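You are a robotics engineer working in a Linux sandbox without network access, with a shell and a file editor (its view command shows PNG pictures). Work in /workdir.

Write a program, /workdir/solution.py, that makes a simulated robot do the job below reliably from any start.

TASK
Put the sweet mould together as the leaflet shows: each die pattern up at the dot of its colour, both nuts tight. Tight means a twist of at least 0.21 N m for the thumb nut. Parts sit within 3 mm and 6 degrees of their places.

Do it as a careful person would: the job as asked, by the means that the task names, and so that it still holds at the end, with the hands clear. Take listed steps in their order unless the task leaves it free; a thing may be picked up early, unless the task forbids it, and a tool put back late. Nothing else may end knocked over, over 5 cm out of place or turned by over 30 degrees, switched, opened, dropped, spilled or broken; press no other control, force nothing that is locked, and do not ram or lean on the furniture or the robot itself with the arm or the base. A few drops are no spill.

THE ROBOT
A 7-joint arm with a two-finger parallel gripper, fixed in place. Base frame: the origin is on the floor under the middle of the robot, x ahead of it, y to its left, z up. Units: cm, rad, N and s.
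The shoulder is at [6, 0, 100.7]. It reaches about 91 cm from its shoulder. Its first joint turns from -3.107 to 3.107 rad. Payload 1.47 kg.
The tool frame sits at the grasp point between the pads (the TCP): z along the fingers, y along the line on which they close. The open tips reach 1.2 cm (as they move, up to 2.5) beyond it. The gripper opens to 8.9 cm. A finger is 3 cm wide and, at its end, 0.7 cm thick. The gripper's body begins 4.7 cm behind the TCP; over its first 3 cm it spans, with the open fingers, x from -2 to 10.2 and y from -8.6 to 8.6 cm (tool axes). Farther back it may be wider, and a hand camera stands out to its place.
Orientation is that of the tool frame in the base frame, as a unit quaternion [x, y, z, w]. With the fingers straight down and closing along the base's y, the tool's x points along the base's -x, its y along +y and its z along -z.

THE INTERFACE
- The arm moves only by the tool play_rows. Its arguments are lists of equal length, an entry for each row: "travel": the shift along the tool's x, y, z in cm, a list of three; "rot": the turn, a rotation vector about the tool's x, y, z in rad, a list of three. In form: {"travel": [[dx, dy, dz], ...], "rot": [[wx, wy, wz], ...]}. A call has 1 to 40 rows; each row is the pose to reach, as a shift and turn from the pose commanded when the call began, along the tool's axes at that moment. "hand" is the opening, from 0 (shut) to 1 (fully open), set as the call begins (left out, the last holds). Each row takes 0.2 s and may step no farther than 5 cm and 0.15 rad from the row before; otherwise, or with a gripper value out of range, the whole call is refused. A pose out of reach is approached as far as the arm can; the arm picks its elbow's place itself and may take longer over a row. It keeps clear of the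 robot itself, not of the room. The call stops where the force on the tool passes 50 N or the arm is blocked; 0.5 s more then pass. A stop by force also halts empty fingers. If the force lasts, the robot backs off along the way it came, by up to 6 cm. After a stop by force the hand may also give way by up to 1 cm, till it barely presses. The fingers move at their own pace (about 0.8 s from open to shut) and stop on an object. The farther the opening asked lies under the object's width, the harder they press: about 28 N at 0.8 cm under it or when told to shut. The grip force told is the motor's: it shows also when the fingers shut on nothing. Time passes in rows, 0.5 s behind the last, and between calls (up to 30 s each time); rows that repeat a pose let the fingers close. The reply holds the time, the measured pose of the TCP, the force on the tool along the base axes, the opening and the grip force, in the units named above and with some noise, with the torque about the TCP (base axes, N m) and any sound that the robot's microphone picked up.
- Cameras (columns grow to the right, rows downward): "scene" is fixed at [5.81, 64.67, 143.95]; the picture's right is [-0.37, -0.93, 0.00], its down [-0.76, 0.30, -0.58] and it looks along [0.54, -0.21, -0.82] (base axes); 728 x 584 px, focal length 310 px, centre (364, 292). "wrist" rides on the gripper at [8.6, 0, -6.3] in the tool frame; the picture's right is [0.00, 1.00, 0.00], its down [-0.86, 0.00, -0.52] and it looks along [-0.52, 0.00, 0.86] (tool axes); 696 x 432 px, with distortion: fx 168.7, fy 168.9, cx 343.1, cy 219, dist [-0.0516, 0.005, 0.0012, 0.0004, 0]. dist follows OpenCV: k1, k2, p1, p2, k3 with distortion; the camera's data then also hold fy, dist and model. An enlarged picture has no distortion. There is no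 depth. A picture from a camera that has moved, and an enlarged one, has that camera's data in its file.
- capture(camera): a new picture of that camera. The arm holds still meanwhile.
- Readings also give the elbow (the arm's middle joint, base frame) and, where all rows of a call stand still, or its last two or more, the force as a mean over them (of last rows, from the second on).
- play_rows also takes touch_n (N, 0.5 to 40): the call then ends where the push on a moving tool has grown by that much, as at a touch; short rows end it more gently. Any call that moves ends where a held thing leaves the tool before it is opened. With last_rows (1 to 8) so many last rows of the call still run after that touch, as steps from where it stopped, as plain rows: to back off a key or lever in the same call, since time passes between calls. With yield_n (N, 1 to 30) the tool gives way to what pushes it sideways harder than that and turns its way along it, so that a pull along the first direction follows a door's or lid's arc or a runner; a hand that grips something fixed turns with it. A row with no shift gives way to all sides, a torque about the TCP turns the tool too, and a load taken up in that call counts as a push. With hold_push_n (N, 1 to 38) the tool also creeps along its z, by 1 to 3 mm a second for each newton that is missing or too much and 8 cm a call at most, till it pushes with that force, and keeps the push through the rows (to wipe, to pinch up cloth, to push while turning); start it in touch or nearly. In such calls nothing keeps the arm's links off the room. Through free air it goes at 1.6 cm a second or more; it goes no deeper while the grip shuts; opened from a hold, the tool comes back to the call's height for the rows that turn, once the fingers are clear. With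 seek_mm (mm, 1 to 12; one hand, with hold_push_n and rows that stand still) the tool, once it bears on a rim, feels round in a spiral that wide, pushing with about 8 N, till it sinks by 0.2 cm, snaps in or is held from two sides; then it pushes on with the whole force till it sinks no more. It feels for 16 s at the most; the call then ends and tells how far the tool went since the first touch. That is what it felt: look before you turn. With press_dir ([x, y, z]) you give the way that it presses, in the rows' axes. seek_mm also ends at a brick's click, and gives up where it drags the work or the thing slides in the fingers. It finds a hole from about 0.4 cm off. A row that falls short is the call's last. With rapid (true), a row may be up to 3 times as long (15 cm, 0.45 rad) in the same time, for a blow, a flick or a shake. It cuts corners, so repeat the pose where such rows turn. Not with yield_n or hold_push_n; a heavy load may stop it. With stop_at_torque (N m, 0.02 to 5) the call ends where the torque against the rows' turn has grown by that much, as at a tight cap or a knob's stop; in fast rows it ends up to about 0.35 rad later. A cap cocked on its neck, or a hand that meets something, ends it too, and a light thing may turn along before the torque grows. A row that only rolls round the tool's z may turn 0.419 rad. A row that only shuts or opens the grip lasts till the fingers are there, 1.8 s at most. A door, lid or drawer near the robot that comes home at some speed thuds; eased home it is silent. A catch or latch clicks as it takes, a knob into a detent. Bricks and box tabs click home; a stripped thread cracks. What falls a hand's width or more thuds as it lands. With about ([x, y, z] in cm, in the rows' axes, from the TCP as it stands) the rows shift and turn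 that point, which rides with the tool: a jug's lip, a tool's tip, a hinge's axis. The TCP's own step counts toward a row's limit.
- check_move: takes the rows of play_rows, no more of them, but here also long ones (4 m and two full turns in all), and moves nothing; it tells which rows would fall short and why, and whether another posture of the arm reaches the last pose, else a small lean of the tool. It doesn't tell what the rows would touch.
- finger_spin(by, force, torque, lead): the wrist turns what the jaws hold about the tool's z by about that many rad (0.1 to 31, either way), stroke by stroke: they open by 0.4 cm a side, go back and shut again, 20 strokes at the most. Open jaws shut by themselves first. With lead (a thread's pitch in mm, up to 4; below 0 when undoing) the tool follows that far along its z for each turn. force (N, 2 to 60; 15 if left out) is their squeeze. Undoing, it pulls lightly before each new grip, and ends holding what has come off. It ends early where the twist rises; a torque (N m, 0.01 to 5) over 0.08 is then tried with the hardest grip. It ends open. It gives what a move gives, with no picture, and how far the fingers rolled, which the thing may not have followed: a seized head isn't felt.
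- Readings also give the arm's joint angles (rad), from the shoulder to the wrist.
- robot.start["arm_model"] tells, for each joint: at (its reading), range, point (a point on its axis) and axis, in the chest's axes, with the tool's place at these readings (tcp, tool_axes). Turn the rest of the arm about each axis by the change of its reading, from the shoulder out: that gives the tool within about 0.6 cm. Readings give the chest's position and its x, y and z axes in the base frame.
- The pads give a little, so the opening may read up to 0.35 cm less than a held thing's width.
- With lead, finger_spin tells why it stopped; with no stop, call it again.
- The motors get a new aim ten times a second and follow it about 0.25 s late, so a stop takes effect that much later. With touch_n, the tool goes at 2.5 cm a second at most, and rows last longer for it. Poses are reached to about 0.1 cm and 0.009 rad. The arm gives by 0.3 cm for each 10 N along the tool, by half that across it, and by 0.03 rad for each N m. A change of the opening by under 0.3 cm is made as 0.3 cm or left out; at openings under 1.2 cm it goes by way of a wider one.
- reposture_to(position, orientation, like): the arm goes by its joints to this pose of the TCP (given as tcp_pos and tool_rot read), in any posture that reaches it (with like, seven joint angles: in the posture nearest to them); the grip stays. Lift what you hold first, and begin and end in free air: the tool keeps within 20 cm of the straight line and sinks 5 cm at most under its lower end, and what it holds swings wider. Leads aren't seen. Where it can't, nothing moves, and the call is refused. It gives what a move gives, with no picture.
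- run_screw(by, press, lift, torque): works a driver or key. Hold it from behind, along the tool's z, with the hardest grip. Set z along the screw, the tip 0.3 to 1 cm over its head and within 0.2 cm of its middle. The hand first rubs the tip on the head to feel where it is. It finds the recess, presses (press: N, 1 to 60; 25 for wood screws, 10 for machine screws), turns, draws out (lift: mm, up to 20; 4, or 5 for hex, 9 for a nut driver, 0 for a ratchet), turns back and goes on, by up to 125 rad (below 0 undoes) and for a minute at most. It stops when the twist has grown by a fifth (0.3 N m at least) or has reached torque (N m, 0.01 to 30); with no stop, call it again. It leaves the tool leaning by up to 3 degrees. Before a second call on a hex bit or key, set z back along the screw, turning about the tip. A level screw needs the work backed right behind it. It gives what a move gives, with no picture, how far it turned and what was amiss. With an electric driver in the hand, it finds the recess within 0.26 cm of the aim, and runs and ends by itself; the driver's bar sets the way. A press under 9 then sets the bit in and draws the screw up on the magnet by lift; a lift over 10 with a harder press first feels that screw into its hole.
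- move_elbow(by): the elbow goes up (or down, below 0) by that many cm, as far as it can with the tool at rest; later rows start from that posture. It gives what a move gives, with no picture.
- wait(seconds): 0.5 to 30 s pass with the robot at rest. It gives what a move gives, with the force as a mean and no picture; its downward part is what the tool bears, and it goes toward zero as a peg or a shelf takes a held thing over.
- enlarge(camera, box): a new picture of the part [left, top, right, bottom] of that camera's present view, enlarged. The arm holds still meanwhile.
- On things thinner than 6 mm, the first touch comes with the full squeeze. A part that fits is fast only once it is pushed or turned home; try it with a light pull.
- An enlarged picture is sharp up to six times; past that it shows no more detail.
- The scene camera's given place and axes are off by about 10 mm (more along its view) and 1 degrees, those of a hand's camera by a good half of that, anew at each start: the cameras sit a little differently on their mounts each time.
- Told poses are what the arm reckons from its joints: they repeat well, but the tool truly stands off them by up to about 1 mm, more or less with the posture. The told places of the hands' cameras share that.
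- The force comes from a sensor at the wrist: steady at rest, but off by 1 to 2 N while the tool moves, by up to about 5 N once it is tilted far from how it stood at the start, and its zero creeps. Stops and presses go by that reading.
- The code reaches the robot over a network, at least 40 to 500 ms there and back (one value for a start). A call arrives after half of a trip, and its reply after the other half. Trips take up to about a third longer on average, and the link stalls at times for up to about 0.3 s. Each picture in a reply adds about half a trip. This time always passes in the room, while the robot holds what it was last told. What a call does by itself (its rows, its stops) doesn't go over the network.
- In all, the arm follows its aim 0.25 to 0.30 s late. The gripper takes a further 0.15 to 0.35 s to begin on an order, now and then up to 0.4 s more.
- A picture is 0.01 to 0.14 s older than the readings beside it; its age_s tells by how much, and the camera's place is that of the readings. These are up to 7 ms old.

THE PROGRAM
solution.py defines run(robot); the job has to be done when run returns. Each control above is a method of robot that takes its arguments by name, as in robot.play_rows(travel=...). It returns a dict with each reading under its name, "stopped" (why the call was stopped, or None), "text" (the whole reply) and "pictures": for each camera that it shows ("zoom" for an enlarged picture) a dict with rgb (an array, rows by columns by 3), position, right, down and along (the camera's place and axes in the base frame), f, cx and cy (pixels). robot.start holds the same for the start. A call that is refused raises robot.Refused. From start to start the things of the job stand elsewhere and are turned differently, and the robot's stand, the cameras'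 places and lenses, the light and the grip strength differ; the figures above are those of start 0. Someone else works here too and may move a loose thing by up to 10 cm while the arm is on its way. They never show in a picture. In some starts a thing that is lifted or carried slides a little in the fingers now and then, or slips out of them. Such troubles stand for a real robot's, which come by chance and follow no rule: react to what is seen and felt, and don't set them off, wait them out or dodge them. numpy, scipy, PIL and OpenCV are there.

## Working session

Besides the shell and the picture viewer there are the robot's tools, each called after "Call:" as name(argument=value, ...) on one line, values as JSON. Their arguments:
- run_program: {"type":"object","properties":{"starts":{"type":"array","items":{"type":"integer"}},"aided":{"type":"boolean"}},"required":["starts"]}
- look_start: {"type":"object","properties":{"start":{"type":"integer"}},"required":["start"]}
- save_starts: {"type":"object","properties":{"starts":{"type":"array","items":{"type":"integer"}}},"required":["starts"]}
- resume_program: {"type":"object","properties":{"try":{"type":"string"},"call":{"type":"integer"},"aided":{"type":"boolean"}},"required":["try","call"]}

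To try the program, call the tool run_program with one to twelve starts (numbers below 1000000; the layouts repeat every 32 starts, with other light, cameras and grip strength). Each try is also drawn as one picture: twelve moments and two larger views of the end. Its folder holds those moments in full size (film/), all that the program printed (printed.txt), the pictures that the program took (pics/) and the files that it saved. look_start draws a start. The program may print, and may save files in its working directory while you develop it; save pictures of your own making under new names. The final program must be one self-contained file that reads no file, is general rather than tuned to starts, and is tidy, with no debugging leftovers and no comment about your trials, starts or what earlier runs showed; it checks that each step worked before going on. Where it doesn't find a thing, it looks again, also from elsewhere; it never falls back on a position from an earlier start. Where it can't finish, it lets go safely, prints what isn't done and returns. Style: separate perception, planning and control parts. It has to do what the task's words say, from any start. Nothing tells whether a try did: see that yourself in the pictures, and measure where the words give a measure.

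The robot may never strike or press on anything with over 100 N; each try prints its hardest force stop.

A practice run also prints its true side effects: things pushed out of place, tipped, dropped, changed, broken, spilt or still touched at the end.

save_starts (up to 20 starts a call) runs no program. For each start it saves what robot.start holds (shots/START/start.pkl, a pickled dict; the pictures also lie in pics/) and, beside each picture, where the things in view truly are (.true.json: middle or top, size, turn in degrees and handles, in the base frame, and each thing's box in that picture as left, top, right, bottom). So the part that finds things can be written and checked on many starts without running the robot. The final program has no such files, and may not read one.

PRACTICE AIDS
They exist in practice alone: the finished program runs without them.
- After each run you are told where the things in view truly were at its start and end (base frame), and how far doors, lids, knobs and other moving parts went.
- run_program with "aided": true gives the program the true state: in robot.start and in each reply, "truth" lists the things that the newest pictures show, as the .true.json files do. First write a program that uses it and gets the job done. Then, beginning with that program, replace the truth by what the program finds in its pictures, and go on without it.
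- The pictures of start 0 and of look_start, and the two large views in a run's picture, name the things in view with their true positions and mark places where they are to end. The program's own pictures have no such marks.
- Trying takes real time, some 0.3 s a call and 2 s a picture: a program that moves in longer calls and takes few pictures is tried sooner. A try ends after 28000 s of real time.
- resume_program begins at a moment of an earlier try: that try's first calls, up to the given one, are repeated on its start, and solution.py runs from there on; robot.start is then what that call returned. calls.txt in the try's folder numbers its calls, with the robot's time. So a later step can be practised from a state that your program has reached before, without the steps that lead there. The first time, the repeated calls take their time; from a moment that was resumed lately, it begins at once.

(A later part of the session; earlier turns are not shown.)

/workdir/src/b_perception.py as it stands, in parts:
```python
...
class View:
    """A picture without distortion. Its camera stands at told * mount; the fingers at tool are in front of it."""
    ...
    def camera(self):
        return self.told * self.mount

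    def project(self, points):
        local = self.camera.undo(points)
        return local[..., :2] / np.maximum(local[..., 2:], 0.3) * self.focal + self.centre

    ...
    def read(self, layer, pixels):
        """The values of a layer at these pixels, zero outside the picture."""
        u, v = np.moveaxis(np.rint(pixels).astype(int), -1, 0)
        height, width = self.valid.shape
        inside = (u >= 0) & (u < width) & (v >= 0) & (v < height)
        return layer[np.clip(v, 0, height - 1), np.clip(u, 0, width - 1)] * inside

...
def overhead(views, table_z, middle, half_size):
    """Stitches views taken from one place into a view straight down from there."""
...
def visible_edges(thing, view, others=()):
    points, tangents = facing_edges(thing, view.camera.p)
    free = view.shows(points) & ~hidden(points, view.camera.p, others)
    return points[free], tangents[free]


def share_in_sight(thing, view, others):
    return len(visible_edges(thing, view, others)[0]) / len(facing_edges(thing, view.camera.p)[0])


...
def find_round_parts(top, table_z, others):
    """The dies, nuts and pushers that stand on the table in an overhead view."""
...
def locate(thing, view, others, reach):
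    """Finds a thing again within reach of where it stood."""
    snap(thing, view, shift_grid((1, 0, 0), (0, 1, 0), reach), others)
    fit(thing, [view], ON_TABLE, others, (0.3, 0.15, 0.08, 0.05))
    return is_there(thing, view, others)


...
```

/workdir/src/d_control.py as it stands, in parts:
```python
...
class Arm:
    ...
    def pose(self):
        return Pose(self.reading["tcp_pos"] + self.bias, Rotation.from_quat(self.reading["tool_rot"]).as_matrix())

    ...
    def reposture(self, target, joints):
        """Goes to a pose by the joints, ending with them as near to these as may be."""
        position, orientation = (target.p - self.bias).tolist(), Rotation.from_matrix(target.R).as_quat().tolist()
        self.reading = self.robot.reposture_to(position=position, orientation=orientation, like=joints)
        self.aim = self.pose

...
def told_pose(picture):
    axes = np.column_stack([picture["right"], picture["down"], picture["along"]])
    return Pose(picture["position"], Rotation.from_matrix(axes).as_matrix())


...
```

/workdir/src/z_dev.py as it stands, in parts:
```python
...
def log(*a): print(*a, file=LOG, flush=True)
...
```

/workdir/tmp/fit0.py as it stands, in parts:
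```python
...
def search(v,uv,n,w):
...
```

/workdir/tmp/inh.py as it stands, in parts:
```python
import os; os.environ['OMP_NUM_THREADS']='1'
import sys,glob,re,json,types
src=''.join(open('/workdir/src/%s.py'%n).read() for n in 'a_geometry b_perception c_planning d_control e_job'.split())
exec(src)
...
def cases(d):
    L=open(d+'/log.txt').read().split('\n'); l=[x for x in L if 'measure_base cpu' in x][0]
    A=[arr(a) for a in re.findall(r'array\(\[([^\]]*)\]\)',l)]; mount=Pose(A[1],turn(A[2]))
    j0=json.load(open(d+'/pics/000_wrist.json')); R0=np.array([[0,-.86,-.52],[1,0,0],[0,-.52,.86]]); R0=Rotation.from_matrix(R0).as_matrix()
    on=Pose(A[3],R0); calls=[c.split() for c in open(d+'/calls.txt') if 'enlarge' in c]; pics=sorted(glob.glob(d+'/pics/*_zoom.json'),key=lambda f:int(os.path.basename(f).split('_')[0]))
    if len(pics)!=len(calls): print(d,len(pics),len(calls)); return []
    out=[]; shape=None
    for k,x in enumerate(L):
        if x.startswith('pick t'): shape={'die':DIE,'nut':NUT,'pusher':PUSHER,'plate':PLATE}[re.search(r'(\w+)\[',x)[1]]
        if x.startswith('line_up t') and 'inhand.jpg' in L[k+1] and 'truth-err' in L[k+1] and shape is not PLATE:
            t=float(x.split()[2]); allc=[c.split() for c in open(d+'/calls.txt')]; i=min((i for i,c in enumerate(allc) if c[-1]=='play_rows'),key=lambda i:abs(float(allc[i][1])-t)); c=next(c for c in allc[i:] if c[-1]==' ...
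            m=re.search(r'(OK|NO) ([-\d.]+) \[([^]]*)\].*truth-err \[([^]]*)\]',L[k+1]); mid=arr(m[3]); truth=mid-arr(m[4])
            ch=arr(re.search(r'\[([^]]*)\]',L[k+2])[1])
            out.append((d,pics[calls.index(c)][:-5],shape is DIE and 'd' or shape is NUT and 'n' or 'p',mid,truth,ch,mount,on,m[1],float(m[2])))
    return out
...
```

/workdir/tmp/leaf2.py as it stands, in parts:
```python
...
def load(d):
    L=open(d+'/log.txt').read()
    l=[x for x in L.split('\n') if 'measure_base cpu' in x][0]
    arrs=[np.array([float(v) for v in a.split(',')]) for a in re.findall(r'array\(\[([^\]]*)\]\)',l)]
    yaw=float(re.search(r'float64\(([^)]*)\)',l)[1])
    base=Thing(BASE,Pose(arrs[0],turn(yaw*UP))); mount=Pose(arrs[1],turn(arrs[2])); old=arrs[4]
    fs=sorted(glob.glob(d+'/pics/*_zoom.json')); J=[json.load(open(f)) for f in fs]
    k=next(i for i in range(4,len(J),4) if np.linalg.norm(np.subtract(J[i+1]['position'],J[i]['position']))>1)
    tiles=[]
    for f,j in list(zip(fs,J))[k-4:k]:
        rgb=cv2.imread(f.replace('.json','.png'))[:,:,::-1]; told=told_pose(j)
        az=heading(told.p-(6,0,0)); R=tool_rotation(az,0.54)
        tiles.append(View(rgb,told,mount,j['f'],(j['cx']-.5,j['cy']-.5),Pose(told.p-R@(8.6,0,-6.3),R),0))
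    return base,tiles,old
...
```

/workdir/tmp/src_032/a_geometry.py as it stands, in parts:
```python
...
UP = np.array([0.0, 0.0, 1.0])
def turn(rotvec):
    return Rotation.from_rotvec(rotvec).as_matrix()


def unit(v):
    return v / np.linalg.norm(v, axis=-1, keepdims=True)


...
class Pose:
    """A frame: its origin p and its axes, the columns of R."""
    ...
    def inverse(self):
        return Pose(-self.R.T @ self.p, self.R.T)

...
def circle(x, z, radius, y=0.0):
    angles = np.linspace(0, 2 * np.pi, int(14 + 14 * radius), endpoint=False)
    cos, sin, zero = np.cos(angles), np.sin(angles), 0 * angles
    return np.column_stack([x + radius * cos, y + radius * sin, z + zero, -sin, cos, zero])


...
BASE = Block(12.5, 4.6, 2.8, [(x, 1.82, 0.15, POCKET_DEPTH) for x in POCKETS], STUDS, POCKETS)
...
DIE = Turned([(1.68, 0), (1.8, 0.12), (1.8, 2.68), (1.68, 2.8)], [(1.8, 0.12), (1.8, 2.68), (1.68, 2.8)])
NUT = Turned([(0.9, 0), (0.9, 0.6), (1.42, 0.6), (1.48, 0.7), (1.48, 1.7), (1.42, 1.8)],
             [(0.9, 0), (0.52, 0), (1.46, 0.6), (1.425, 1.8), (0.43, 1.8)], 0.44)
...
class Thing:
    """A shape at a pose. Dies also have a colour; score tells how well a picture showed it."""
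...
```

Call:
run_program(starts=[192,193,194,195,197,198,199,200,201,202,204,205], aided=true)

```text
start 192: the program ran to its end; ended at 1152 s after 636 calls; force stops 0; side effects: none; picture: runs/034_start192/film.png
truly, at the start (base frame, cm): pink die middle [15.1, 68.2, 75.4], turned 107.0 degrees; green die middle [19.3, 60.4, 75.4], turned 157.0 degrees; yellow die middle [27.2, 77.0, 75.4], turned 145.0 degrees; mould plate middle [50.9, 53.1, 75.5], turned -45.0 degrees; wooden pusher middle [28.9, 42.5, 76.8], turned 39.0 degrees; wooden pusher middle [46.5, 30.4, 76.8], turned 79.0 degrees; wooden pusher middle [62.0, 21.6, 76.8], turned 124.0 degrees; thumb nut middle [50.5, 36.0, 74.9], turned -123.0 degrees; thumb nut middle [54.9, 26.7, 74.9], turned 144.0 degrees
truly, at the end (base frame, cm): mould plate middle [42.2, 51.4, 78.3], turned -45.0 degrees; wooden pusher middle [38.4, 55.3, 81.1], turned 38.0 degrees; wooden pusher middle [42.1, 51.5, 81.1], turned 93.0 degrees; wooden pusher middle [46.0, 47.6, 81.1], turned 153.0 degrees; thumb nut middle [34.8, 58.8, 80.7], turned -119.0 degrees; thumb nut middle [49.6, 44.0, 80.7], turned 143.0 degrees
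fitting the green die: it isn't where it was
putting on thumb nut 1: the arm was stopped: stopped in row 13: the held thing left the tool; the commanded pose is now the measured one
Done: the mould is put together.

start 193: the program ran to its end; ended at 1067 s after 526 calls; force stops 0; side effects: none; picture: runs/034_start193/film.png
truly, at the start (base frame, cm): pink die middle [3.6, 56.7, 75.4], turned 26.0 degrees; green die middle [17.8, 47.9, 75.4], turned 139.0 degrees; yellow die middle [19.1, 56.8, 75.4], turned -150.0 degrees; mould plate middle [29.9, 31.6, 75.5], turned -49.0 degrees; wooden pusher middle [43.0, 49.0, 76.8], turned 16.0 degrees; wooden pusher middle [60.2, 27.7, 76.8], turned 120.0 degrees; wooden pusher middle [49.8, 11.8, 76.8], turned 123.0 degrees; thumb nut middle [41.5, 19.5, 74.9], turned -1.0 degrees; thumb nut middle [55.0, 30.8, 74.9], turned 52.0 degrees; mould leaflet middle [57.9, 59.8, 87.3], turned -45.0 degrees
truly, at the end (base frame, cm): mould plate middle [38.7, 40.8, 78.3], turned -45.0 degrees; wooden pusher middle [34.8, 44.6, 81.1], turned 16.0 degrees; wooden pusher middle [38.7, 40.8, 81.1], turned 135.0 degrees; wooden pusher middle [42.6, 37.0, 81.1], turned 153.0 degrees; thumb nut middle [46.1, 33.4, 80.7], turned -2.0 degrees; thumb nut middle [31.3, 48.2, 80.7], turned 37.0 degrees; mould leaflet middle [57.9, 59.8, 87.3], turned -45.0 degrees
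Done: the mould is put together.

start 194: the program ran to its end; ended at 1016 s after 607 calls; force stops 0; side effects: none; picture: runs/034_start194/film.png
truly, at the start (base frame, cm): pink die middle [52.0, 52.1, 75.4], turned 113.0 degrees; green die middle [50.2, 44.6, 75.4], turned -114.0 degrees; yellow die middle [63.1, 40.6, 75.4], turned -18.0 degrees; mould plate middle [46.9, 23.0, 75.5], turned -101.0 degrees; wooden pusher middle [60.2, -10.2, 76.8], turned 25.0 degrees; wooden pusher middle [60.2, 0.5, 76.8], turned -58.0 degrees; wooden pusher middle [46.6, 4.8, 76.8], turned -31.0 degrees; thumb nut middle [51.7, -6.7, 74.9], turned -15.0 degrees; thumb nut middle [52.0, -11.9, 74.9], turned 90.0 degrees
truly, at the end (base frame, cm): mould plate middle [61.2, 21.6, 78.3], turned -90.0 degrees; wooden pusher middle [61.2, 16.1, 81.1], turned 45.0 degrees; wooden pusher middle [61.3, 27.1, 81.1], turned -28.0 degrees; wooden pusher middle [61.2, 21.6, 81.1], turned -15.0 degrees; thumb nut middle [61.2, 32.0, 80.7], turned -14.0 degrees; thumb nut middle [61.2, 11.0, 80.7], turned 120.0 degrees; mould leaflet middle [83.9, 13.4, 87.3], turned -75.0 degrees
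fitting the plate: it isn't where it was
fitting pusher 3: it can't be made out in the fingers
Done: the mould is put together.

start 195: the program ran to its end; ended at 1000 s after 530 calls; force stops 0; side effects: none; picture: runs/034_start195/film.png
truly, at the start (base frame, cm): pink die middle [4.3, 61.2, 75.4], turned 90.0 degrees; green die middle [10.2, 57.4, 75.4], turned -159.0 degrees; yellow die middle [20.7, 73.9, 75.4], turned -4.0 degrees; mould plate middle [16.2, 41.2, 75.5], turned -43.0 degrees; wooden pusher middle [35.2, 58.9, 76.8], turned 28.0 degrees; wooden pusher middle [46.6, 45.5, 76.8], turned 118.0 degrees; wooden pusher middle [45.5, 28.6, 76.8], turned -130.0 degrees; thumb nut middle [30.8, 30.1, 74.9], turned 42.0 degrees; thumb nut middle [33.7, 24.4, 74.9], turned 161.0 degrees
truly, at the end (base frame, cm): mould plate middle [28.1, 51.5, 78.3], turned -45.0 degrees; wooden pusher middle [24.2, 55.4, 81.1], turned 28.0 degrees; wooden pusher middle [28.1, 51.5, 81.1], turned 134.0 degrees; wooden pusher middle [32.0, 47.5, 81.1], turned -100.0 degrees; thumb nut middle [20.6, 58.8, 80.7], turned 57.0 degrees; thumb nut middle [35.5, 44.0, 80.7], turned 160.0 degrees; mould leaflet middle [50.9, 66.1, 87.3], turned -49.0 degrees
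Done: the mould is put together.

start 197: the program ran to its end; ended at 876 s after 505 calls; force stops 0; side effects: none; picture: runs/034_start197/film.png
truly, at the start (base frame, cm): pink die middle [7.5, 64.7, 75.4], turned -77.0 degrees; green die middle [16.8, 51.6, 75.4], turned 155.0 degrees; yellow die middle [20.3, 60.1, 75.4], turned 96.0 degrees; mould plate middle [32.5, 35.4, 75.5], turned -21.0 degrees; wooden pusher middle [40.8, 20.6, 76.8], turned 129.0 degrees; wooden pusher middle [66.9, 27.4, 76.8], turned -161.0 degrees; wooden pusher middle [54.7, 40.4, 76.8], turned 74.0 degrees; thumb nut middle [47.8, 23.2, 74.9], turned -138.0 degrees; thumb nut middle [55.2, 15.4, 74.9], turned -173.0 degrees
truly, at the end (base frame, cm): mould plate middle [38.7, 47.9, 78.3], turned -45.0 degrees; wooden pusher middle [38.7, 47.8, 81.1], turned 158.0 degrees; wooden pusher middle [42.6, 44.0, 81.1], turned -131.0 degrees; wooden pusher middle [34.8, 51.7, 81.1], turned 74.0 degrees; thumb nut middle [31.3, 55.3, 80.7], turned -122.0 degrees; thumb nut middle [46.1, 40.4, 80.7], turned -158.0 degrees
Done: the mould is put together.

start 198: the program ran to its end; ended at 604 s after 454 calls; force stops 0; side effects: none; picture: runs/034_start198/film.png
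truly, at the start (base frame, cm): pink die middle [36.6, 40.3, 75.4], turned 139.0 degrees; green die middle [41.9, 14.9, 75.4], turned -99.0 degrees; yellow die middle [47.4, 30.7, 75.4], turned 104.0 degrees; mould plate middle [62.1, 14.6, 75.5], turned 91.0 degrees; wooden pusher middle [57.7, -19.3, 76.8], turned 117.0 degrees; wooden pusher middle [49.7, -8.5, 76.8], turned 63.0 degrees; wooden pusher middle [39.9, -15.6, 76.8], turned -108.0 degrees; thumb nut middle [38.3, -6.1, 74.9], turned -111.0 degrees; thumb nut middle [40.0, -28.9, 74.9], turned 55.0 degrees
truly, at the end (base frame, cm): pink die middle [51.2, 17.1, 77.0], turned 94.0 degrees; green die middle [37.6, 6.0, 75.4], turned -104.0 degrees; yellow die middle [47.4, 30.7, 75.4], turned 104.0 degrees; mould plate middle [62.1, 14.6, 75.5], turned 91.0 degrees; wooden pusher middle [57.7, -19.3, 76.8], turned 117.0 degrees; wooden pusher middle [49.7, -8.5, 76.8], turned 63.0 degrees; wooden pusher middle [39.9, -15.6, 76.8], turned -108.0 degrees; thumb nut middle [38.3, -6.1, 74.9], turned -111.0 degrees; thumb nut middle [40.0, -28.9, 74.9], turned 55.0 degrees
fitting the green die: it isn't where it was
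fitting the green die: it can't be found
fitting the green die: it can't be found
fitting the green die: it can't be found
fitting the green die: it can't be found
fitting the green die: it can't be found
fitting the green die: it can't be found
fitting the green die: it can't be found
fitting the green die: it can't be found
fitting the green die: it can't be found
fitting the green die: it can't be found
fitting the green die: it can't be found
Not done: fitting the green die, and the steps after it.

start 199: the program ran to its end; ended at 1073 s after 583 calls; force stops 0; side effects: none; picture: runs/034_start199/film.png
truly, at the start (base frame, cm): pink die middle [12.2, 44.9, 75.4], turned -89.0 degrees; green die middle [26.2, 54.3, 75.4], turned 60.0 degrees; yellow die middle [29.3, 62.7, 75.4], turned -66.0 degrees; mould plate middle [27.9, 30.5, 75.5], turned -41.0 degrees; wooden pusher middle [44.0, 19.6, 76.8], turned 29.0 degrees; wooden pusher middle [73.8, 17.8, 76.8], turned 83.0 degrees; wooden pusher middle [59.8, 23.1, 76.8], turned 78.0 degrees; thumb nut middle [48.9, 11.6, 74.9], turned -114.0 degrees; thumb nut middle [52.6, 19.0, 74.9], turned 60.0 degrees
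truly, at the end (base frame, cm): yellow die middle [46.1, 33.4, 77.0], turned -96.0 degrees; mould plate middle [42.2, 37.3, 78.3], turned -45.0 degrees; wooden pusher middle [38.3, 41.2, 81.1], turned 59.0 degrees; wooden pusher middle [46.1, 33.4, 81.1], turned 114.0 degrees; wooden pusher middle [42.2, 37.4, 81.1], turned 92.0 degrees; thumb nut middle [49.6, 29.8, 80.7], turned -115.0 degrees; thumb nut middle [34.8, 44.7, 80.7], turned 104.0 degrees; mould leaflet middle [65.2, 50.8, 87.3], turned -41.0 degrees
fitting the green die: it isn't where it was
Done: the mould is put together.

start 200: the program ran to its end; ended at 935 s after 506 calls; force stops 0; side effects: none; picture: runs/034_start200/film.png
truly, at the start (base frame, cm): pink die middle [12.7, 55.5, 75.4], turned 28.0 degrees; green die middle [20.8, 47.4, 75.4], turned -45.0 degrees; yellow die middle [27.3, 67.2, 75.4], turned 42.0 degrees; mould plate middle [34.3, 38.2, 75.5], turned -43.0 degrees; wooden pusher middle [43.5, 58.1, 76.8], turned -35.0 degrees; wooden pusher middle [56.5, 23.1, 76.8], turned -7.0 degrees; wooden pusher middle [54.2, 44.6, 76.8], turned -121.0 degrees; thumb nut middle [36.9, 25.6, 74.9], turned 90.0 degrees; thumb nut middle [47.6, 27.7, 74.9], turned 31.0 degrees
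truly, at the end (base frame, cm): mould plate middle [38.7, 47.9, 78.3], turned -45.0 degrees; wooden pusher middle [34.8, 51.8, 81.1], turned -34.0 degrees; wooden pusher middle [42.6, 44.0, 81.1], turned 23.0 degrees; wooden pusher middle [38.8, 47.9, 81.1], turned -106.0 degrees; thumb nut middle [31.3, 55.3, 80.7], turned 105.0 degrees; thumb nut middle [46.1, 40.4, 80.7], turned 32.0 degrees
Done: the mould is put together.

start 201: the program ran to its end; ended at 1010 s after 545 calls; force stops 0; side effects: none; picture: runs/034_start201/film.png
truly, at the start (base frame, cm): pink die middle [10.3, 64.1, 75.4], turned -46.0 degrees; green die middle [19.9, 53.8, 75.4], turned -144.0 degrees; yellow die middle [29.5, 70.0, 75.4], turned -18.0 degrees; mould plate middle [34.0, 36.6, 75.5], turned -40.0 degrees; wooden pusher middle [52.8, 31.3, 76.8], turned 20.0 degrees; wooden pusher middle [51.9, 49.8, 76.8], turned 165.0 degrees; wooden pusher middle [62.9, 16.6, 76.8], turned -9.0 degrees; thumb nut middle [43.2, 19.4, 74.9], turned -90.0 degrees; thumb nut middle [52.5, 22.4, 74.9], turned -180.0 degrees
truly, at the end (base frame, cm): yellow die middle [42.6, 44.0, 77.0], turned -33.0 degrees; mould plate middle [38.7, 47.8, 78.3], turned -45.0 degrees; wooden pusher middle [38.7, 47.9, 81.1], turned 34.0 degrees; wooden pusher middle [34.8, 51.7, 81.1], turned 180.0 degrees; wooden pusher middle [42.5, 44.0, 81.1], turned 21.0 degrees; thumb nut middle [31.3, 55.3, 80.7], turned -61.0 degrees; thumb nut middle [46.1, 40.4, 80.7], turned -180.0 degrees
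Done: the mould is put together.

start 202: the program ran to its end; ended at 1054 s after 555 calls; force stops 0; side effects: none; picture: runs/034_start202/film.png
truly, at the start (base frame, cm): pink die middle [12.0, 65.9, 75.4], turned 109.0 degrees; green die middle [13.4, 56.5, 75.4], turned 158.0 degrees; yellow die middle [24.2, 64.6, 75.4], turned -88.0 degrees; mould plate middle [29.2, 32.6, 75.5], turned -47.0 degrees; wooden pusher middle [50.6, 25.9, 76.8], turned 177.0 degrees; wooden pusher middle [51.9, 41.3, 76.8], turned 92.0 degrees; wooden pusher middle [59.4, 14.7, 76.8], turned -42.0 degrees; thumb nut middle [40.9, 16.0, 74.9], turned 5.0 degrees; thumb nut middle [57.0, 6.3, 74.9], turned 17.0 degrees; bamboo posy middle [71.2, -3.0, 79.1], turned 10.0 degrees
truly, at the end (base frame, cm): mould plate middle [35.2, 44.3, 78.3], turned -45.0 degrees; wooden pusher middle [35.2, 44.4, 81.1], turned -153.0 degrees; wooden pusher middle [31.3, 48.3, 81.1], turned 107.0 degrees; wooden pusher middle [39.0, 40.4, 81.1], turned 12.0 degrees; thumb nut middle [27.7, 51.8, 80.7], turned 36.0 degrees; thumb nut middle [42.6, 36.9, 80.7], turned 32.0 degrees
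fitting pusher 3: it isn't where it was
Done: the mould is put together.

start 204: the program ran to its end; ended at 917 s after 533 calls; force stops 0; side effects: none; picture: runs/034_start204/film.png
truly, at the start (base frame, cm): pink die middle [47.8, 54.6, 75.4], turned 158.0 degrees; green die middle [60.2, 46.9, 75.4], turned 136.0 degrees; yellow die middle [61.9, 36.8, 75.4], turned -32.0 degrees; mould plate middle [48.2, 12.3, 75.5], turned 104.0 degrees; wooden pusher middle [65.2, -17.8, 76.8], turned 69.0 degrees; wooden pusher middle [49.1, -10.5, 76.8], turned -34.0 degrees; wooden pusher middle [72.7, 18.3, 76.8], turned -148.0 degrees; thumb nut middle [59.3, -3.0, 74.9], turned -33.0 degrees; thumb nut middle [56.5, -15.5, 74.9], turned 114.0 degrees
truly, at the end (base frame, cm): pink die middle [61.2, 22.1, 77.0], turned 128.0 degrees; green die middle [61.2, 16.6, 77.0], turned 106.0 degrees; yellow die middle [61.2, 11.1, 77.0], turned -47.0 degrees; mould plate middle [49.9, 13.2, 76.7], turned 93.0 degrees; wooden pusher middle [65.2, -17.8, 76.8], turned 69.0 degrees; wooden pusher middle [49.1, -10.5, 76.8], turned -34.0 degrees; wooden pusher middle [72.7, 18.3, 76.8], turned -148.0 degrees; thumb nut middle [59.3, -3.0, 74.9], turned -33.0 degrees; thumb nut middle [56.5, -15.5, 74.9], turned 114.0 degrees
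fitting the plate: the arm was stopped: stopped in row 10: the held thing left the tool; the commanded pose is now the measured one
fitting the plate: it can't be found
fitting the plate: it can't be found
fitting the plate: it can't be found
fitting the plate: it can't be found
fitting the plate: it can't be found
fitting the plate: it can't be found
fitting the plate: it can't be found
fitting the plate: it can't be found
fitting the plate: it can't be found
fitting the plate: it can't be found
fitting the plate: it can't be found
Not done: fitting the plate, and the steps after it.

start 205: the program ran to its end; ended at 919 s after 555 calls; force stops 0; side effects: none; picture: runs/034_start205/film.png
truly, at the start (base frame, cm): pink die middle [24.6, 61.8, 75.4], turned 152.0 degrees; green die middle [17.6, 55.8, 75.4], turned 146.0 degrees; yellow die middle [34.3, 62.1, 75.4], turned -70.0 degrees; mould plate middle [33.8, 37.8, 75.5], turned -47.0 degrees; wooden pusher middle [55.0, 43.6, 76.8], turned -34.0 degrees; wooden pusher middle [49.6, 26.1, 76.8], turned -27.0 degrees; wooden pusher middle [73.8, 28.6, 76.8], turned -132.0 degrees; thumb nut middle [58.9, 36.1, 74.9], turned -19.0 degrees; thumb nut middle [54.5, 8.9, 74.9], turned 169.0 degrees
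truly, at the end (base frame, cm): mould plate middle [42.2, 44.4, 78.3], turned -45.0 degrees; wooden pusher middle [38.3, 48.3, 81.1], turned -34.0 degrees; wooden pusher middle [42.1, 44.4, 81.1], turned -12.0 degrees; wooden pusher middle [46.1, 40.5, 81.1], turned -118.0 degrees; thumb nut middle [34.8, 51.8, 80.7], turned -33.0 degrees; thumb nut middle [49.6, 36.9, 80.7], turned -177.0 degrees
Done: the mould is put together.
```

```bash
cd /workdir && grep -E "survey cpu|MISHAP|changes|stray|identify" runs/034_start198/log.txt | head -30 | cut -c1-330; ls runs/034_start198 | grep changes | head -3; n=$(grep -n "left the tool" runs/034_start204/log.txt | head -1 | cut -d: -f1); sed -n "$((n-14)),$((n+20))p" runs/034_start204/log.txt | cut -c1-250; ls runs/034_start204 | grep changes | head -3
```

```text
  survey cpu 10.5 pink[36.7 40.1]:0.95 yellow[47.4 30.7]:0.95 plate[62.1 14.5]:0.93 thumb nut[ 39.9 -29. ]:0.91 green[42.  14.7]:0.89 pusher[ 57.7 -19.4]:0.80 pusher[49.7 -8.6]:0.75 pusher[ 39.9 -15.8]:0.70
  survey cpu 10.2 yellow[47.4 30.6]:0.95 plate[62.1 14.5]:0.93 thumb nut[ 40. -29.]:0.92 green[42.  14.7]:0.89 pusher[ 57.7 -19.4]:0.82 pusher[49.7 -8.6]:0.72 pusher[ 39.9 -15.7]:0.68
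pick MISHAP it isn't where it was
install MISHAP it isn't where it was
  survey cpu 14.5 yellow[47.4 30.7]:0.94 plate[62.1 14.5]:0.94 thumb nut[ 40. -29.]:0.92 pusher[ 57.7 -19.4]:0.82 pusher[49.7 -8.6]:0.73 pusher[ 39.9 -15.7]:0.69
install MISHAP it can't be found
  survey cpu 17.1 yellow[47.4 30.6]:0.95 plate[62.1 14.5]:0.93 thumb nut[ 39.9 -29. ]:0.92 pusher[ 57.7 -19.4]:0.81 pusher[49.7 -8.6]:0.72 pusher[ 39.9 -15.7]:0.70
install MISHAP it can't be found
  survey cpu 15.6 yellow[47.4 30.6]:0.95 plate[62.1 14.5]:0.93 thumb nut[ 39.9 -29. ]:0.93 pusher[ 57.7 -19.4]:0.81 pusher[49.7 -8.6]:0.71 pusher[ 39.9 -15.7]:0.69
install MISHAP it can't be found
  survey cpu 15.8 yellow[47.4 30.7]:0.94 plate[62.1 14.5]:0.94 thumb nut[ 39.9 -29. ]:0.91 pusher[ 57.7 -19.4]:0.81 pusher[49.7 -8.6]:0.73 pusher[ 39.9 -15.7]:0.71
install MISHAP it can't be found
  survey cpu 14.3 yellow[47.4 30.6]:0.95 plate[62.1 14.5]:0.93 thumb nut[ 40. -29.]:0.93 pusher[ 57.7 -19.4]:0.82 pusher[49.7 -8.7]:0.71 pusher[ 39.8 -15.7]:0.66
install MISHAP it can't be found
  survey cpu 16.0 yellow[47.4 30.6]:0.94 plate[62.1 14.5]:0.94 thumb nut[ 40. -29.]:0.92 pusher[ 57.7 -19.4]:0.80 pusher[49.7 -8.7]:0.70 pusher[ 39.9 -15.8]:0.68
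install MISHAP it can't be found
  survey cpu 16.2 yellow[47.4 30.6]:0.94 plate[62.1 14.5]:0.94 thumb nut[ 40. -29.]:0.91 pusher[ 57.7 -19.4]:0.80 pusher[49.7 -8.6]:0.71 pusher[ 39.9 -15.7]:0.69
install MISHAP it can't be found
  survey cpu 14.8 yellow[47.4 30.6]:0.95 plate[62.1 14.5]:0.93 thumb nut[ 39.9 -29. ]:0.92 pusher[ 57.7 -19.4]:0.80 pusher[49.7 -8.7]:0.70 pusher[ 39.9 -15.7]:0.67
install MISHAP it can't be found
  survey cpu 16.8 plate[62.1 14.5]:0.93 yellow[47.4 30.6]:0.93 thumb nut[ 39.9 -29. ]:0.92 pusher[ 57.7 -19.4]:0.79 pusher[49.7 -8.7]:0.72 pusher[ 39.9 -15.7]:0.70
install MISHAP it can't be found
  survey cpu 16.0 yellow[47.4 30.6]:0.94 plate[62.1 14.5]:0.93 thumb nut[ 40. -29.]:0.92 pusher[ 57.7 -19.4]:0.79 pusher[49.7 -8.6]:0.73 pusher[ 39.9 -15.8]:0.69
install MISHAP it can't be found
  survey cpu 16.9 yellow[47.4 30.6]:0.95 plate[62.1 14.5]:0.93 thumb nut[ 39.9 -29. ]:0.93 pusher[ 57.7 -19.4]:0.82 pusher[49.7 -8.6]:0.72 pusher[ 39.9 -15.7]:0.70
install MISHAP it can't be found
pick t 255.4 plate[48.114 12.332 75.499]
route t 255.4
  route cpu 0.1 None
  see d031_finds_plate.jpg OK 0.91 [48.128 12.255 75.499] lean 0.000 truth-err [-0.07 -0.04 -0.  ] tilt 0
  settle 0.03
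  play ['play', 'feel_down'] t 268.4 [48.161 12.203 79.906] F [-0.1, 0.3, 0.1] Tz -0.01 w 6.76 g 0.0 q7 -1.703  []
  see d032_finds_plate.jpg OK 0.90 [48.157 12.266 75.499] lean 0.000 truth-err [-0.04 -0.03 -0.  ] tilt 0
  settle 0.06
  play ['play', 'feel_down'] t 273.2 [48.181 12.303 76.876] F [0.0, 0.0, 0.1] Tz 0.0 w 6.76 g 0.1 q7 -1.773  []
  play ['play', 'set_opening'] t 275.4 [48.161 12.303 76.886] F [0.1, -0.1, 0.2] Tz -0.01 w 5.4 g 28.1 q7 -1.773  []
  see d033_finds_plate.jpg OK 0.85 [48.135 12.268 75.499] lean 0.000 truth-err [-0.06 -0.03 -0.  ] tilt 0
  pick cpu 0.9 [-0.006 -0.006  2.887]
route t 275.4 plate[48.135 12.268 75.499]
  route cpu 2.7 n 11 top 8.7 bow 0.0
  play ['play', 'follow'] t 283.6 [55.141 14.523 85.536] F [-0.2, -0.3, 0.0] Tz 0.0 w 0.0 g 15.5 q7 -1.587 stopped in row 10: the held thing left the tool; the commanded pose is []
install MISHAP the arm was stopped: stopped in row 10: the held thing left the tool; the commanded pose is now the measured one
let_go t 283.6
install t 283.6 plate[61.12  16.472 78.299]
route t 283.6
  route cpu 0.1 None
survey t 289.6
route t 289.6
  route cpu 0.0 None
route t 294.4
  route cpu 0.1 None
route t 302.9
  route cpu 0.0 None
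route t 310.0
  route cpu 0.0 None
route t 317.9
  route cpu 0.0 None
  survey cpu 15.2 thumb nut[59.2 -3. ]:0.98 thumb nut[ 56.4 -15.5]:0.92 pusher[ 65.1 -17.9]:0.79 pusher[72.6 18.3]:0.75 pusher[ 49.  -10.5]:0.74
route t 329.7
  route cpu 0.0 None
  see d034_measure_plate.jpg NO 0.20 [61.095 16.567 77.43 ] lean 0.000 truth-err [11.19  3.37  0.73] tilt 90
d035_changes.jpg
d035_changes.pkl
d037_changes.jpg
```

View /workdir/runs/034_start198/film.png

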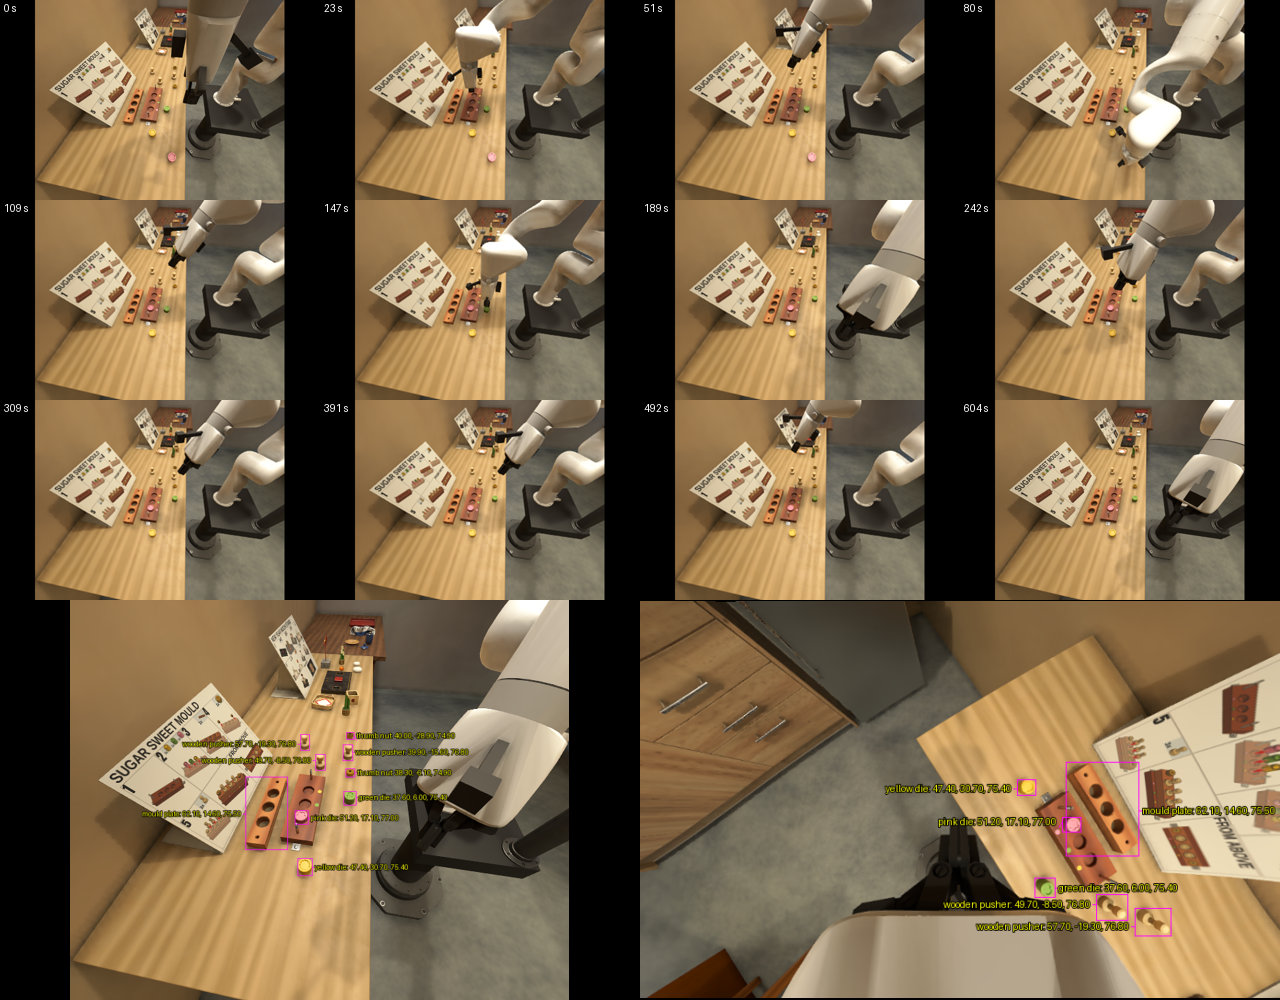

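View /workdir/runs/034_start204/film.png

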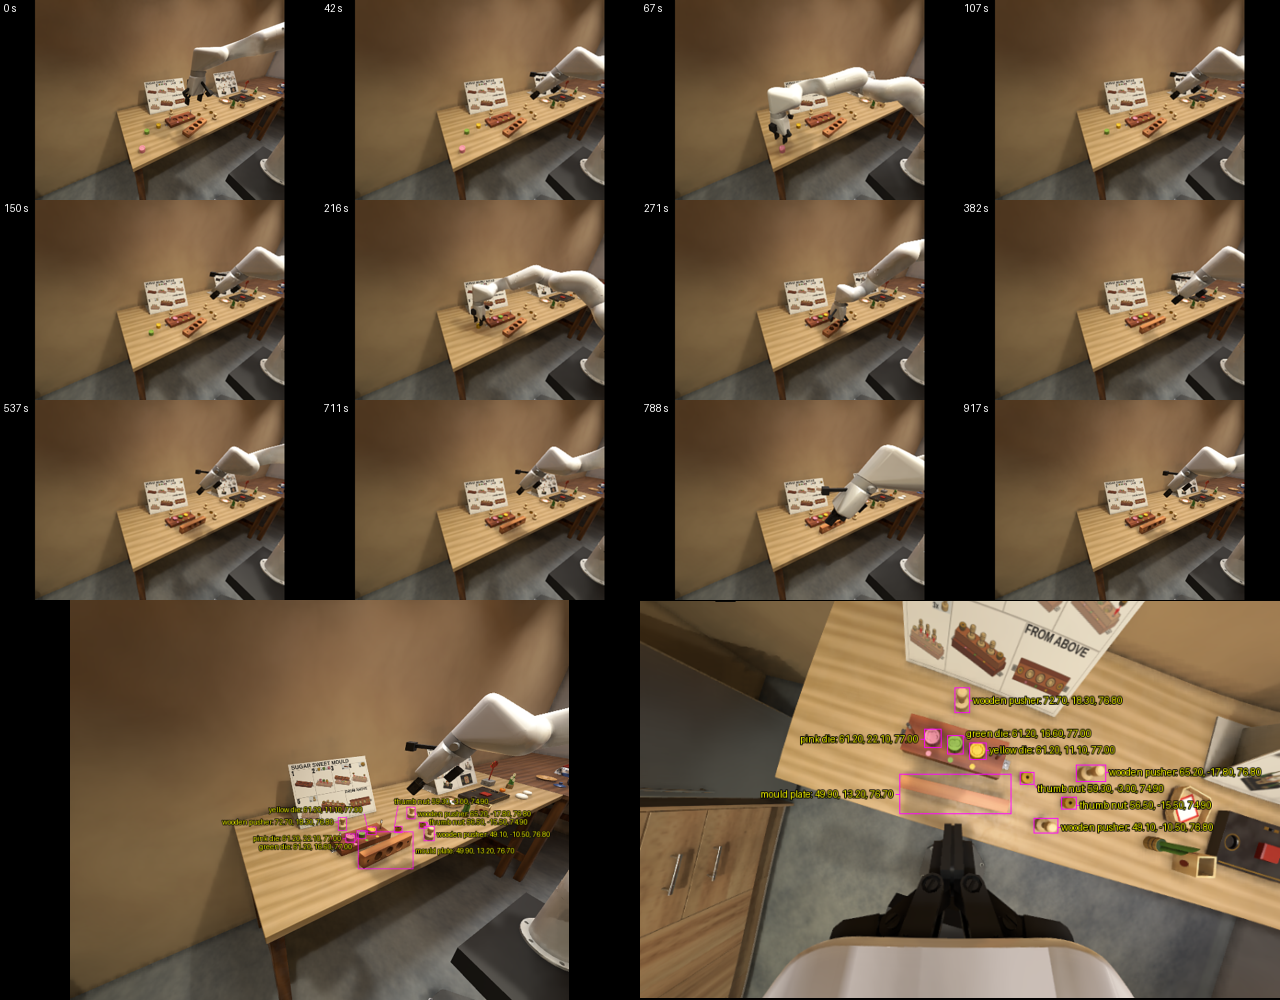

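```bash
cd /workdir && cat > tmp/off2.py <<'E'
import os; os.environ['OMP_NUM_THREADS']='1'
import sys,glob,re,json,time,pickle
exec(''.join(open('/workdir/src/%s.py'%n).read() for n in 'a_geometry b_perception c_planning d_control e_job'.split()))
np.set_printoptions(precision=2,suppress=True,linewidth=200)
def arr(s): return np.array(s.replace(',',' ').split(),float)
R0=Rotation.from_matrix(np.array([[0,-.86,-.52],[1,0,0],[0,-.52,.86]])).as_matrix()
class Run:
    def __init__(s,d):
        s.d=d; s.L=open(d+'/log.txt').read().split('\n'); l=[x for x in s.L if 'measure_base cpu' in x][0]
        A=[arr(a) for a in re.findall(r'array\(\[([^\]]*)\]\)',l)]; s.mount=Pose(A[1],turn(A[2])); s.on=Pose(A[3],R0)
        s.base=Thing(BASE,Pose(A[0],turn(float(re.search(r'float64\(([^)]*)\)',l)[1])*UP))); s.z=A[0][2]
        s.times=[float(c.split()[1]) for c in open(d+'/calls.txt') if 'enlarge' in c]
        s.pics=sorted(glob.glob(d+'/pics/*_zoom.json'),key=lambda f:int(os.path.basename(f).split('_')[0])); s.J=[json.load(open(f)) for f in s.pics]
    def view(s,k,opening=0):
        j=s.J[k]; told=told_pose(j); f=s.pics[k][:-5]
        return View(cv2.imread(f+'.png')[:,:,::-1],told,s.mount,j['f'],(j['cx']-.5,j['cy']-.5),told*s.on.inverse(),opening)
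    def tile_sets(s):
        k=0
        while k+4<=len(s.J):
            if all(np.linalg.norm(np.subtract(s.J[k+i]['position'],s.J[k]['position']))<.2 for i in range(4)) and s.J[k]['position'][2]>105: yield k; k+=4
            else: k+=1
    def top(s,k):
        tiles=[s.view(k+i) for i in range(4)]; eye=tiles[0].camera.p
        return overhead(tiles,s.z,eye+6*unit((eye-(6,0,0))*(1,1,0)),56)
def overlay(view,things,others=()):
    im=np.clip(view.image[:,:,::-1]*1.1,0,255).astype(np.uint8)
    for t in things:
        for u in view.project(visible_edges(t,view,others)[0]):
            if np.abs(u).max()<5000: cv2.circle(im,(int(round(u[0]*8)),int(round(u[1]*8))),8,(255,0,0),-1,cv2.LINE_AA,3)
    return im
E
cat > tmp/t.py <<'E'
exec(open('tmp/off2.py').read())
r=Run('runs/034_start198'); K=[k for k in r.tile_sets() if r.times[k]>160][:6]; ims=[]
for k in K:
    top=r.top(k); T=[Thing(DIE,Pose((37.6,6,r.z)),'green'),Thing(NUT,Pose((38.3,-6.1,r.z)))]
    print(r.times[k],top.camera.p,[(round(share_in_sight(t,top,[r.base]),2),locate(t,top,[r.base],.3),round(t.score,2)) for t in T],[(p.colour,p.pose.p[:2]) for p in find_round_parts(top,r.z,[r.base]) if p.pose.p[0]<39.5])
    ims.append(cv2.resize(overlay(top,T),None,fx=.55,fy=.55,interpolation=cv2.INTER_AREA))
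cv2.imwrite('tmp/m.jpg',np.vstack([np.hstack(ims[:3]),np.hstack(ims[3:])]))
E
python3 tmp/t.py
```

```text
160.1 [ 47.39  25.64 114.88] [(0.0, np.False_, 0.0), (0.09, False, 0.94)] []
166.4 [ 54.67  -2.33 114.89] [(0.1, False, 0.82), (0.0, np.False_, 0.0)] []
171.3 [ 53.11  12.26 114.91] [(0.0, np.False_, 0.0), (0.16, False, 0.87)] []
178.6 [ 48.82 -23.19 114.91] [(0.16, False, 0.96), (0.08, np.False_, 0.0)] []
189.2 [ 32.14  41.14 114.88] [(0.0, np.False_, 0.0), (0.0, np.False_, 0.0)] []
196.3 [ 44.42  10.04 114.89] [(0.04, False, 0.87), (1.0, True, 0.9)] [(None, array([38.33, -6.27]))]
```

View /workdir/tmp/m.jpg

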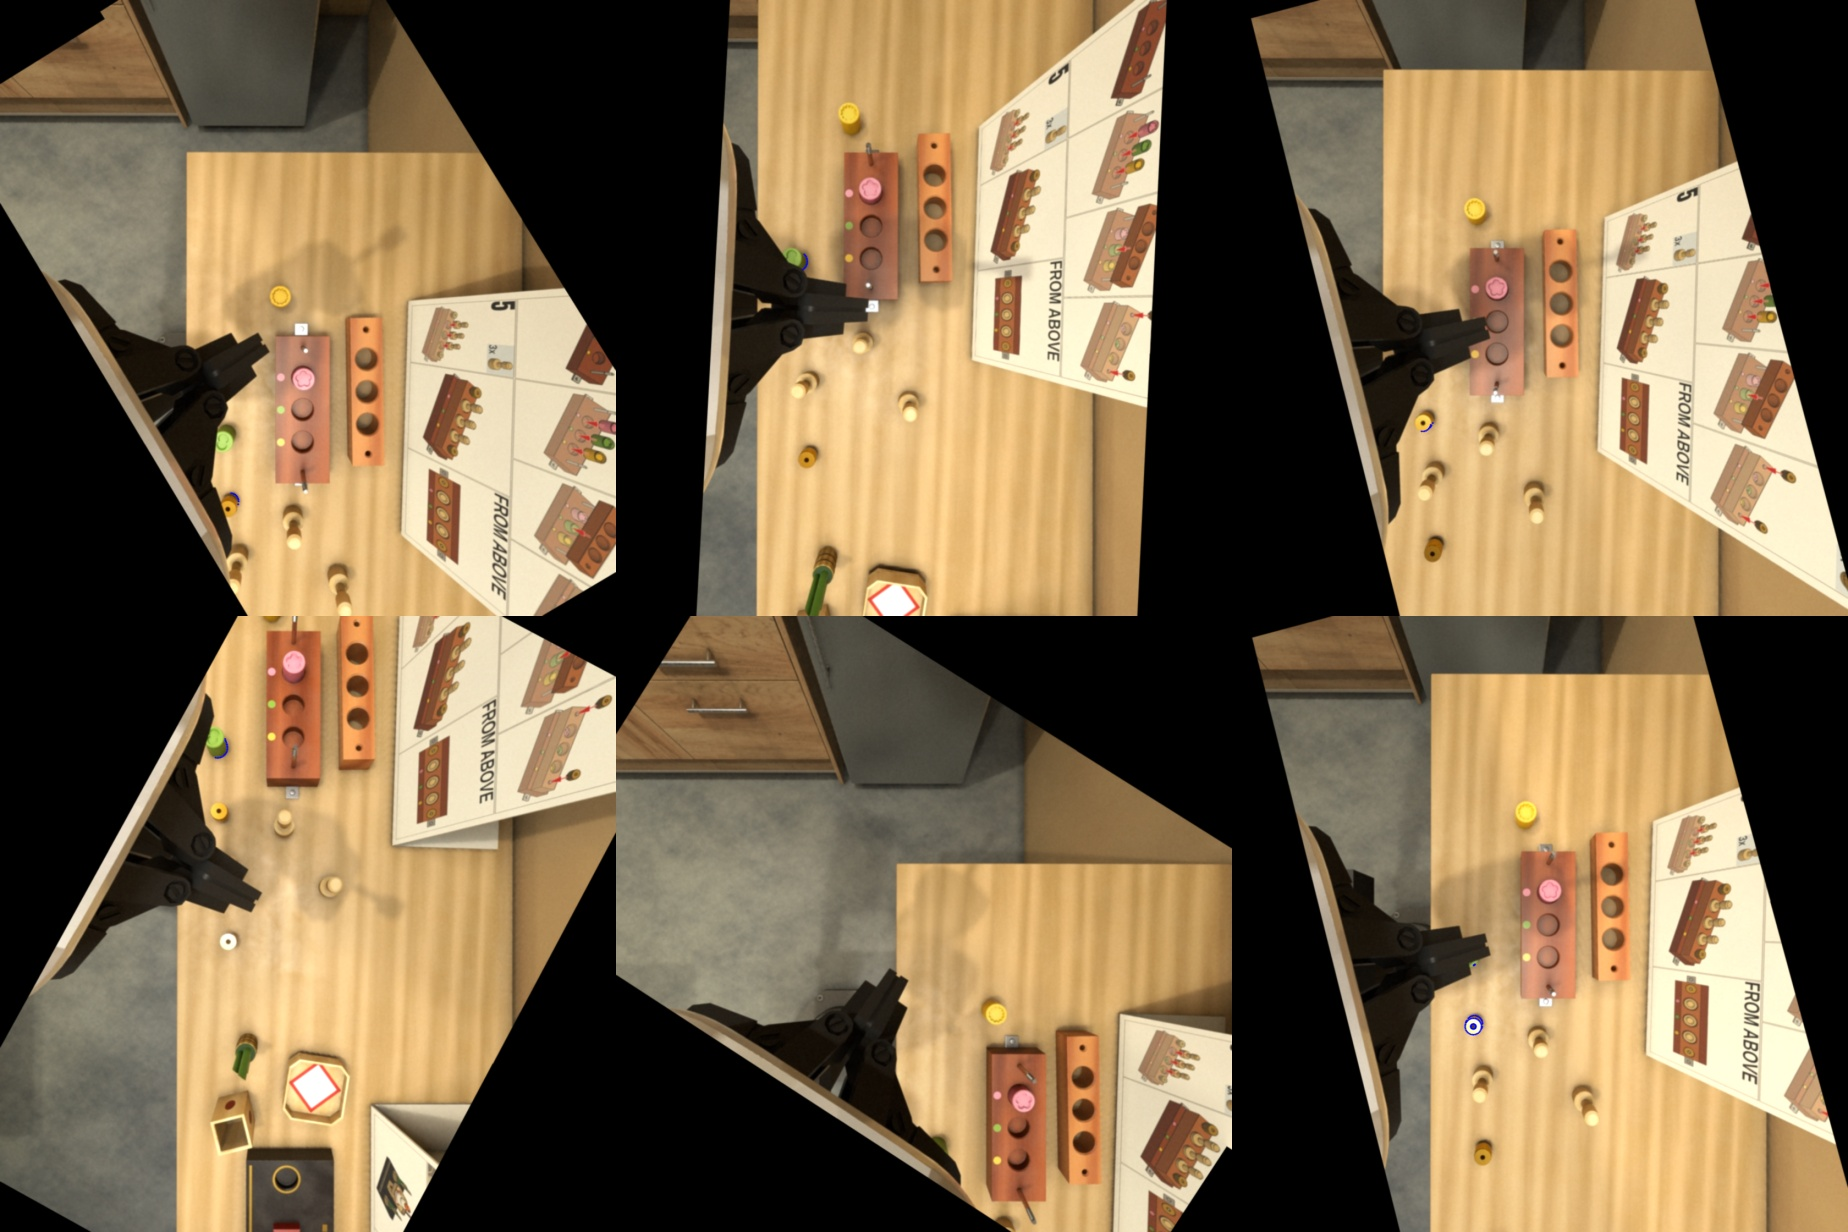

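```bash
cd /workdir && cat src/z_plate.py; for d in runs/029_* runs/030_* runs/031_*; do echo $d $(grep -E "DROP|LANDED|truth plate" $d/log.txt $d/printed.txt -h | head -4 | cut -c1-250); done; python3 - <<'E'
import pickle
s=pickle.load(open('/workdir/shots/14/start.pkl','rb'))
print(s['arm_model']['range'])
E
grep -h "go_over/look_down" runs/034_start198/joints.txt | awk '$6=="36.0"' | head -3
```

```text
# ---- dev only: drops the plate on purpose ----
RNG = np.random.default_rng(int(time.time())); DROPPED = []
_carry = Mover.carry_over
class Quit(Exception): pass
def carry_over(self, goal, load):
    if load.shape is PLATE and 'seat' in callers() and not DROPPED:
        DROPPED.append(1)
        route = [self.arm.aim] + self.route_to(goal, 0, load); w = self.planner.world
        rel = self.arm.aim.inverse() * load.pose
        fine = [q for a, b in zip(route, route[1:]) for q in line(a, b, .3)]
        k = RNG.integers(len(fine) // 3, len(fine) - 1)
        self.arm.follow(fine[1:k:3] + [fine[k]], 1.6)
        log('DROP', w.base.pose.undo((self.arm.pose * rel).p), 'goal', w.base.pose.undo((goal * rel).p))
        load.pose = self.arm.pose * rel
        self.arm.play([self.arm.aim] * 3, self.arm.width + 0.6); self.arm.rise(4); self.arm.set_opening(0)
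        if QUIT:
            self.go_over(self.planner.station(self.planner.azimuth(w.base.middle), 40), 0)
            DBG['cam'].look_at(w.base.skin, 12); cv2.imwrite('dropped.jpg', DBG['cam'].look_at(w.base.skin, 10).image[:, :, ::-1])
            for t in DBG['truth']:
                if 'plate' in t['name']: print('PLATE', w.base.pose.undo(np.array(t['centre'])), 'tilt', t['tilt'], 'dropped at', w.base.pose.undo(load.pose.p))
            raise Quit
        raise Mishap('dropped on purpose')
    _carry(self, goal, load)
Mover.carry_over = carry_over
_ci = Camera.__init__
def ci(self, *a): _ci(self, *a); DBG['cam'] = self
Camera.__init__ = ci
_run2 = run
def run(robot):
    with suppress(Quit): _run2(robot)
QUIT = True
runs/029_*
runs/030_*
runs/031_start100 DROP [ 0.242 -1.953 8.719] goal [0.031 0.057 2.829]
runs/031_start101 DROP [-0.61 -1.374 8.736] goal [ 0.003 -0.049 2.777]
runs/031_start104 DROP [-0.33 -9.146 4.141] goal [-0.023 0.014 2.878]
runs/031_start107 DROP [-4.348 -6.21 8.61 ] goal [ 0.053 -0.014 2.729]
runs/031_start109 DROP [-0.653 -5.267 8.7 ] goal [0.051 0.01 2.84 ]
runs/031_start96 DROP [2.707 3.975 8.683] goal [ 0.006 -0.012 2.834]
runs/031_start97 DROP [ 0.151 -1.142 8.689] goal [ 0.03 -0.021 2.827]
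runs/031_start98 DROP [-0.187 -1.677 8.734] goal [-0.012 0.014 2.829]
[[-3.05433, 3.05433], [-2.02458, 2.05949], [-3.05433, 3.05433], [-0.05236, 3.15905], [-3.05433, 3.05433], [-1.65806, 3.10669], [-3.05433, 3.05433]]
  36.9 go_over/look_down          az  0.25 r 36.0 z 104.0 tw  0.00 lean 0.54 | q1-az  0.09 q2 -0.83 q3 -0.07 q4  2.71 q5 -0.10 q6  0.72 q7  0.08 elbow [-11.1, -6.29, 124.2]
 109.4 go_over/look_down          az  0.25 r 36.0 z 103.9 tw -0.00 lean 0.54 | q1-az  0.23 q2 -0.85 q3 -0.20 q4  2.71 q5 -0.27 q6  0.74 q7  0.21 elbow [-10.11, -9.51, 123.89]
 156.7 go_over/look_down          az  0.25 r 36.0 z 104.0 tw  0.00 lean 0.54 | q1-az  0.26 q2 -0.86 q3 -0.22 q4  2.71 q5 -0.29 q6  0.75 q7  0.23 elbow [-10.0, -10.01, 123.68]grep: runs/029_*/log.txt: No such file or directory
grep: runs/029_*/printed.txt: No such file or directory
grep: runs/030_*/log.txt: No such file or directory
grep: runs/030_*/printed.txt: No such file or directory
```

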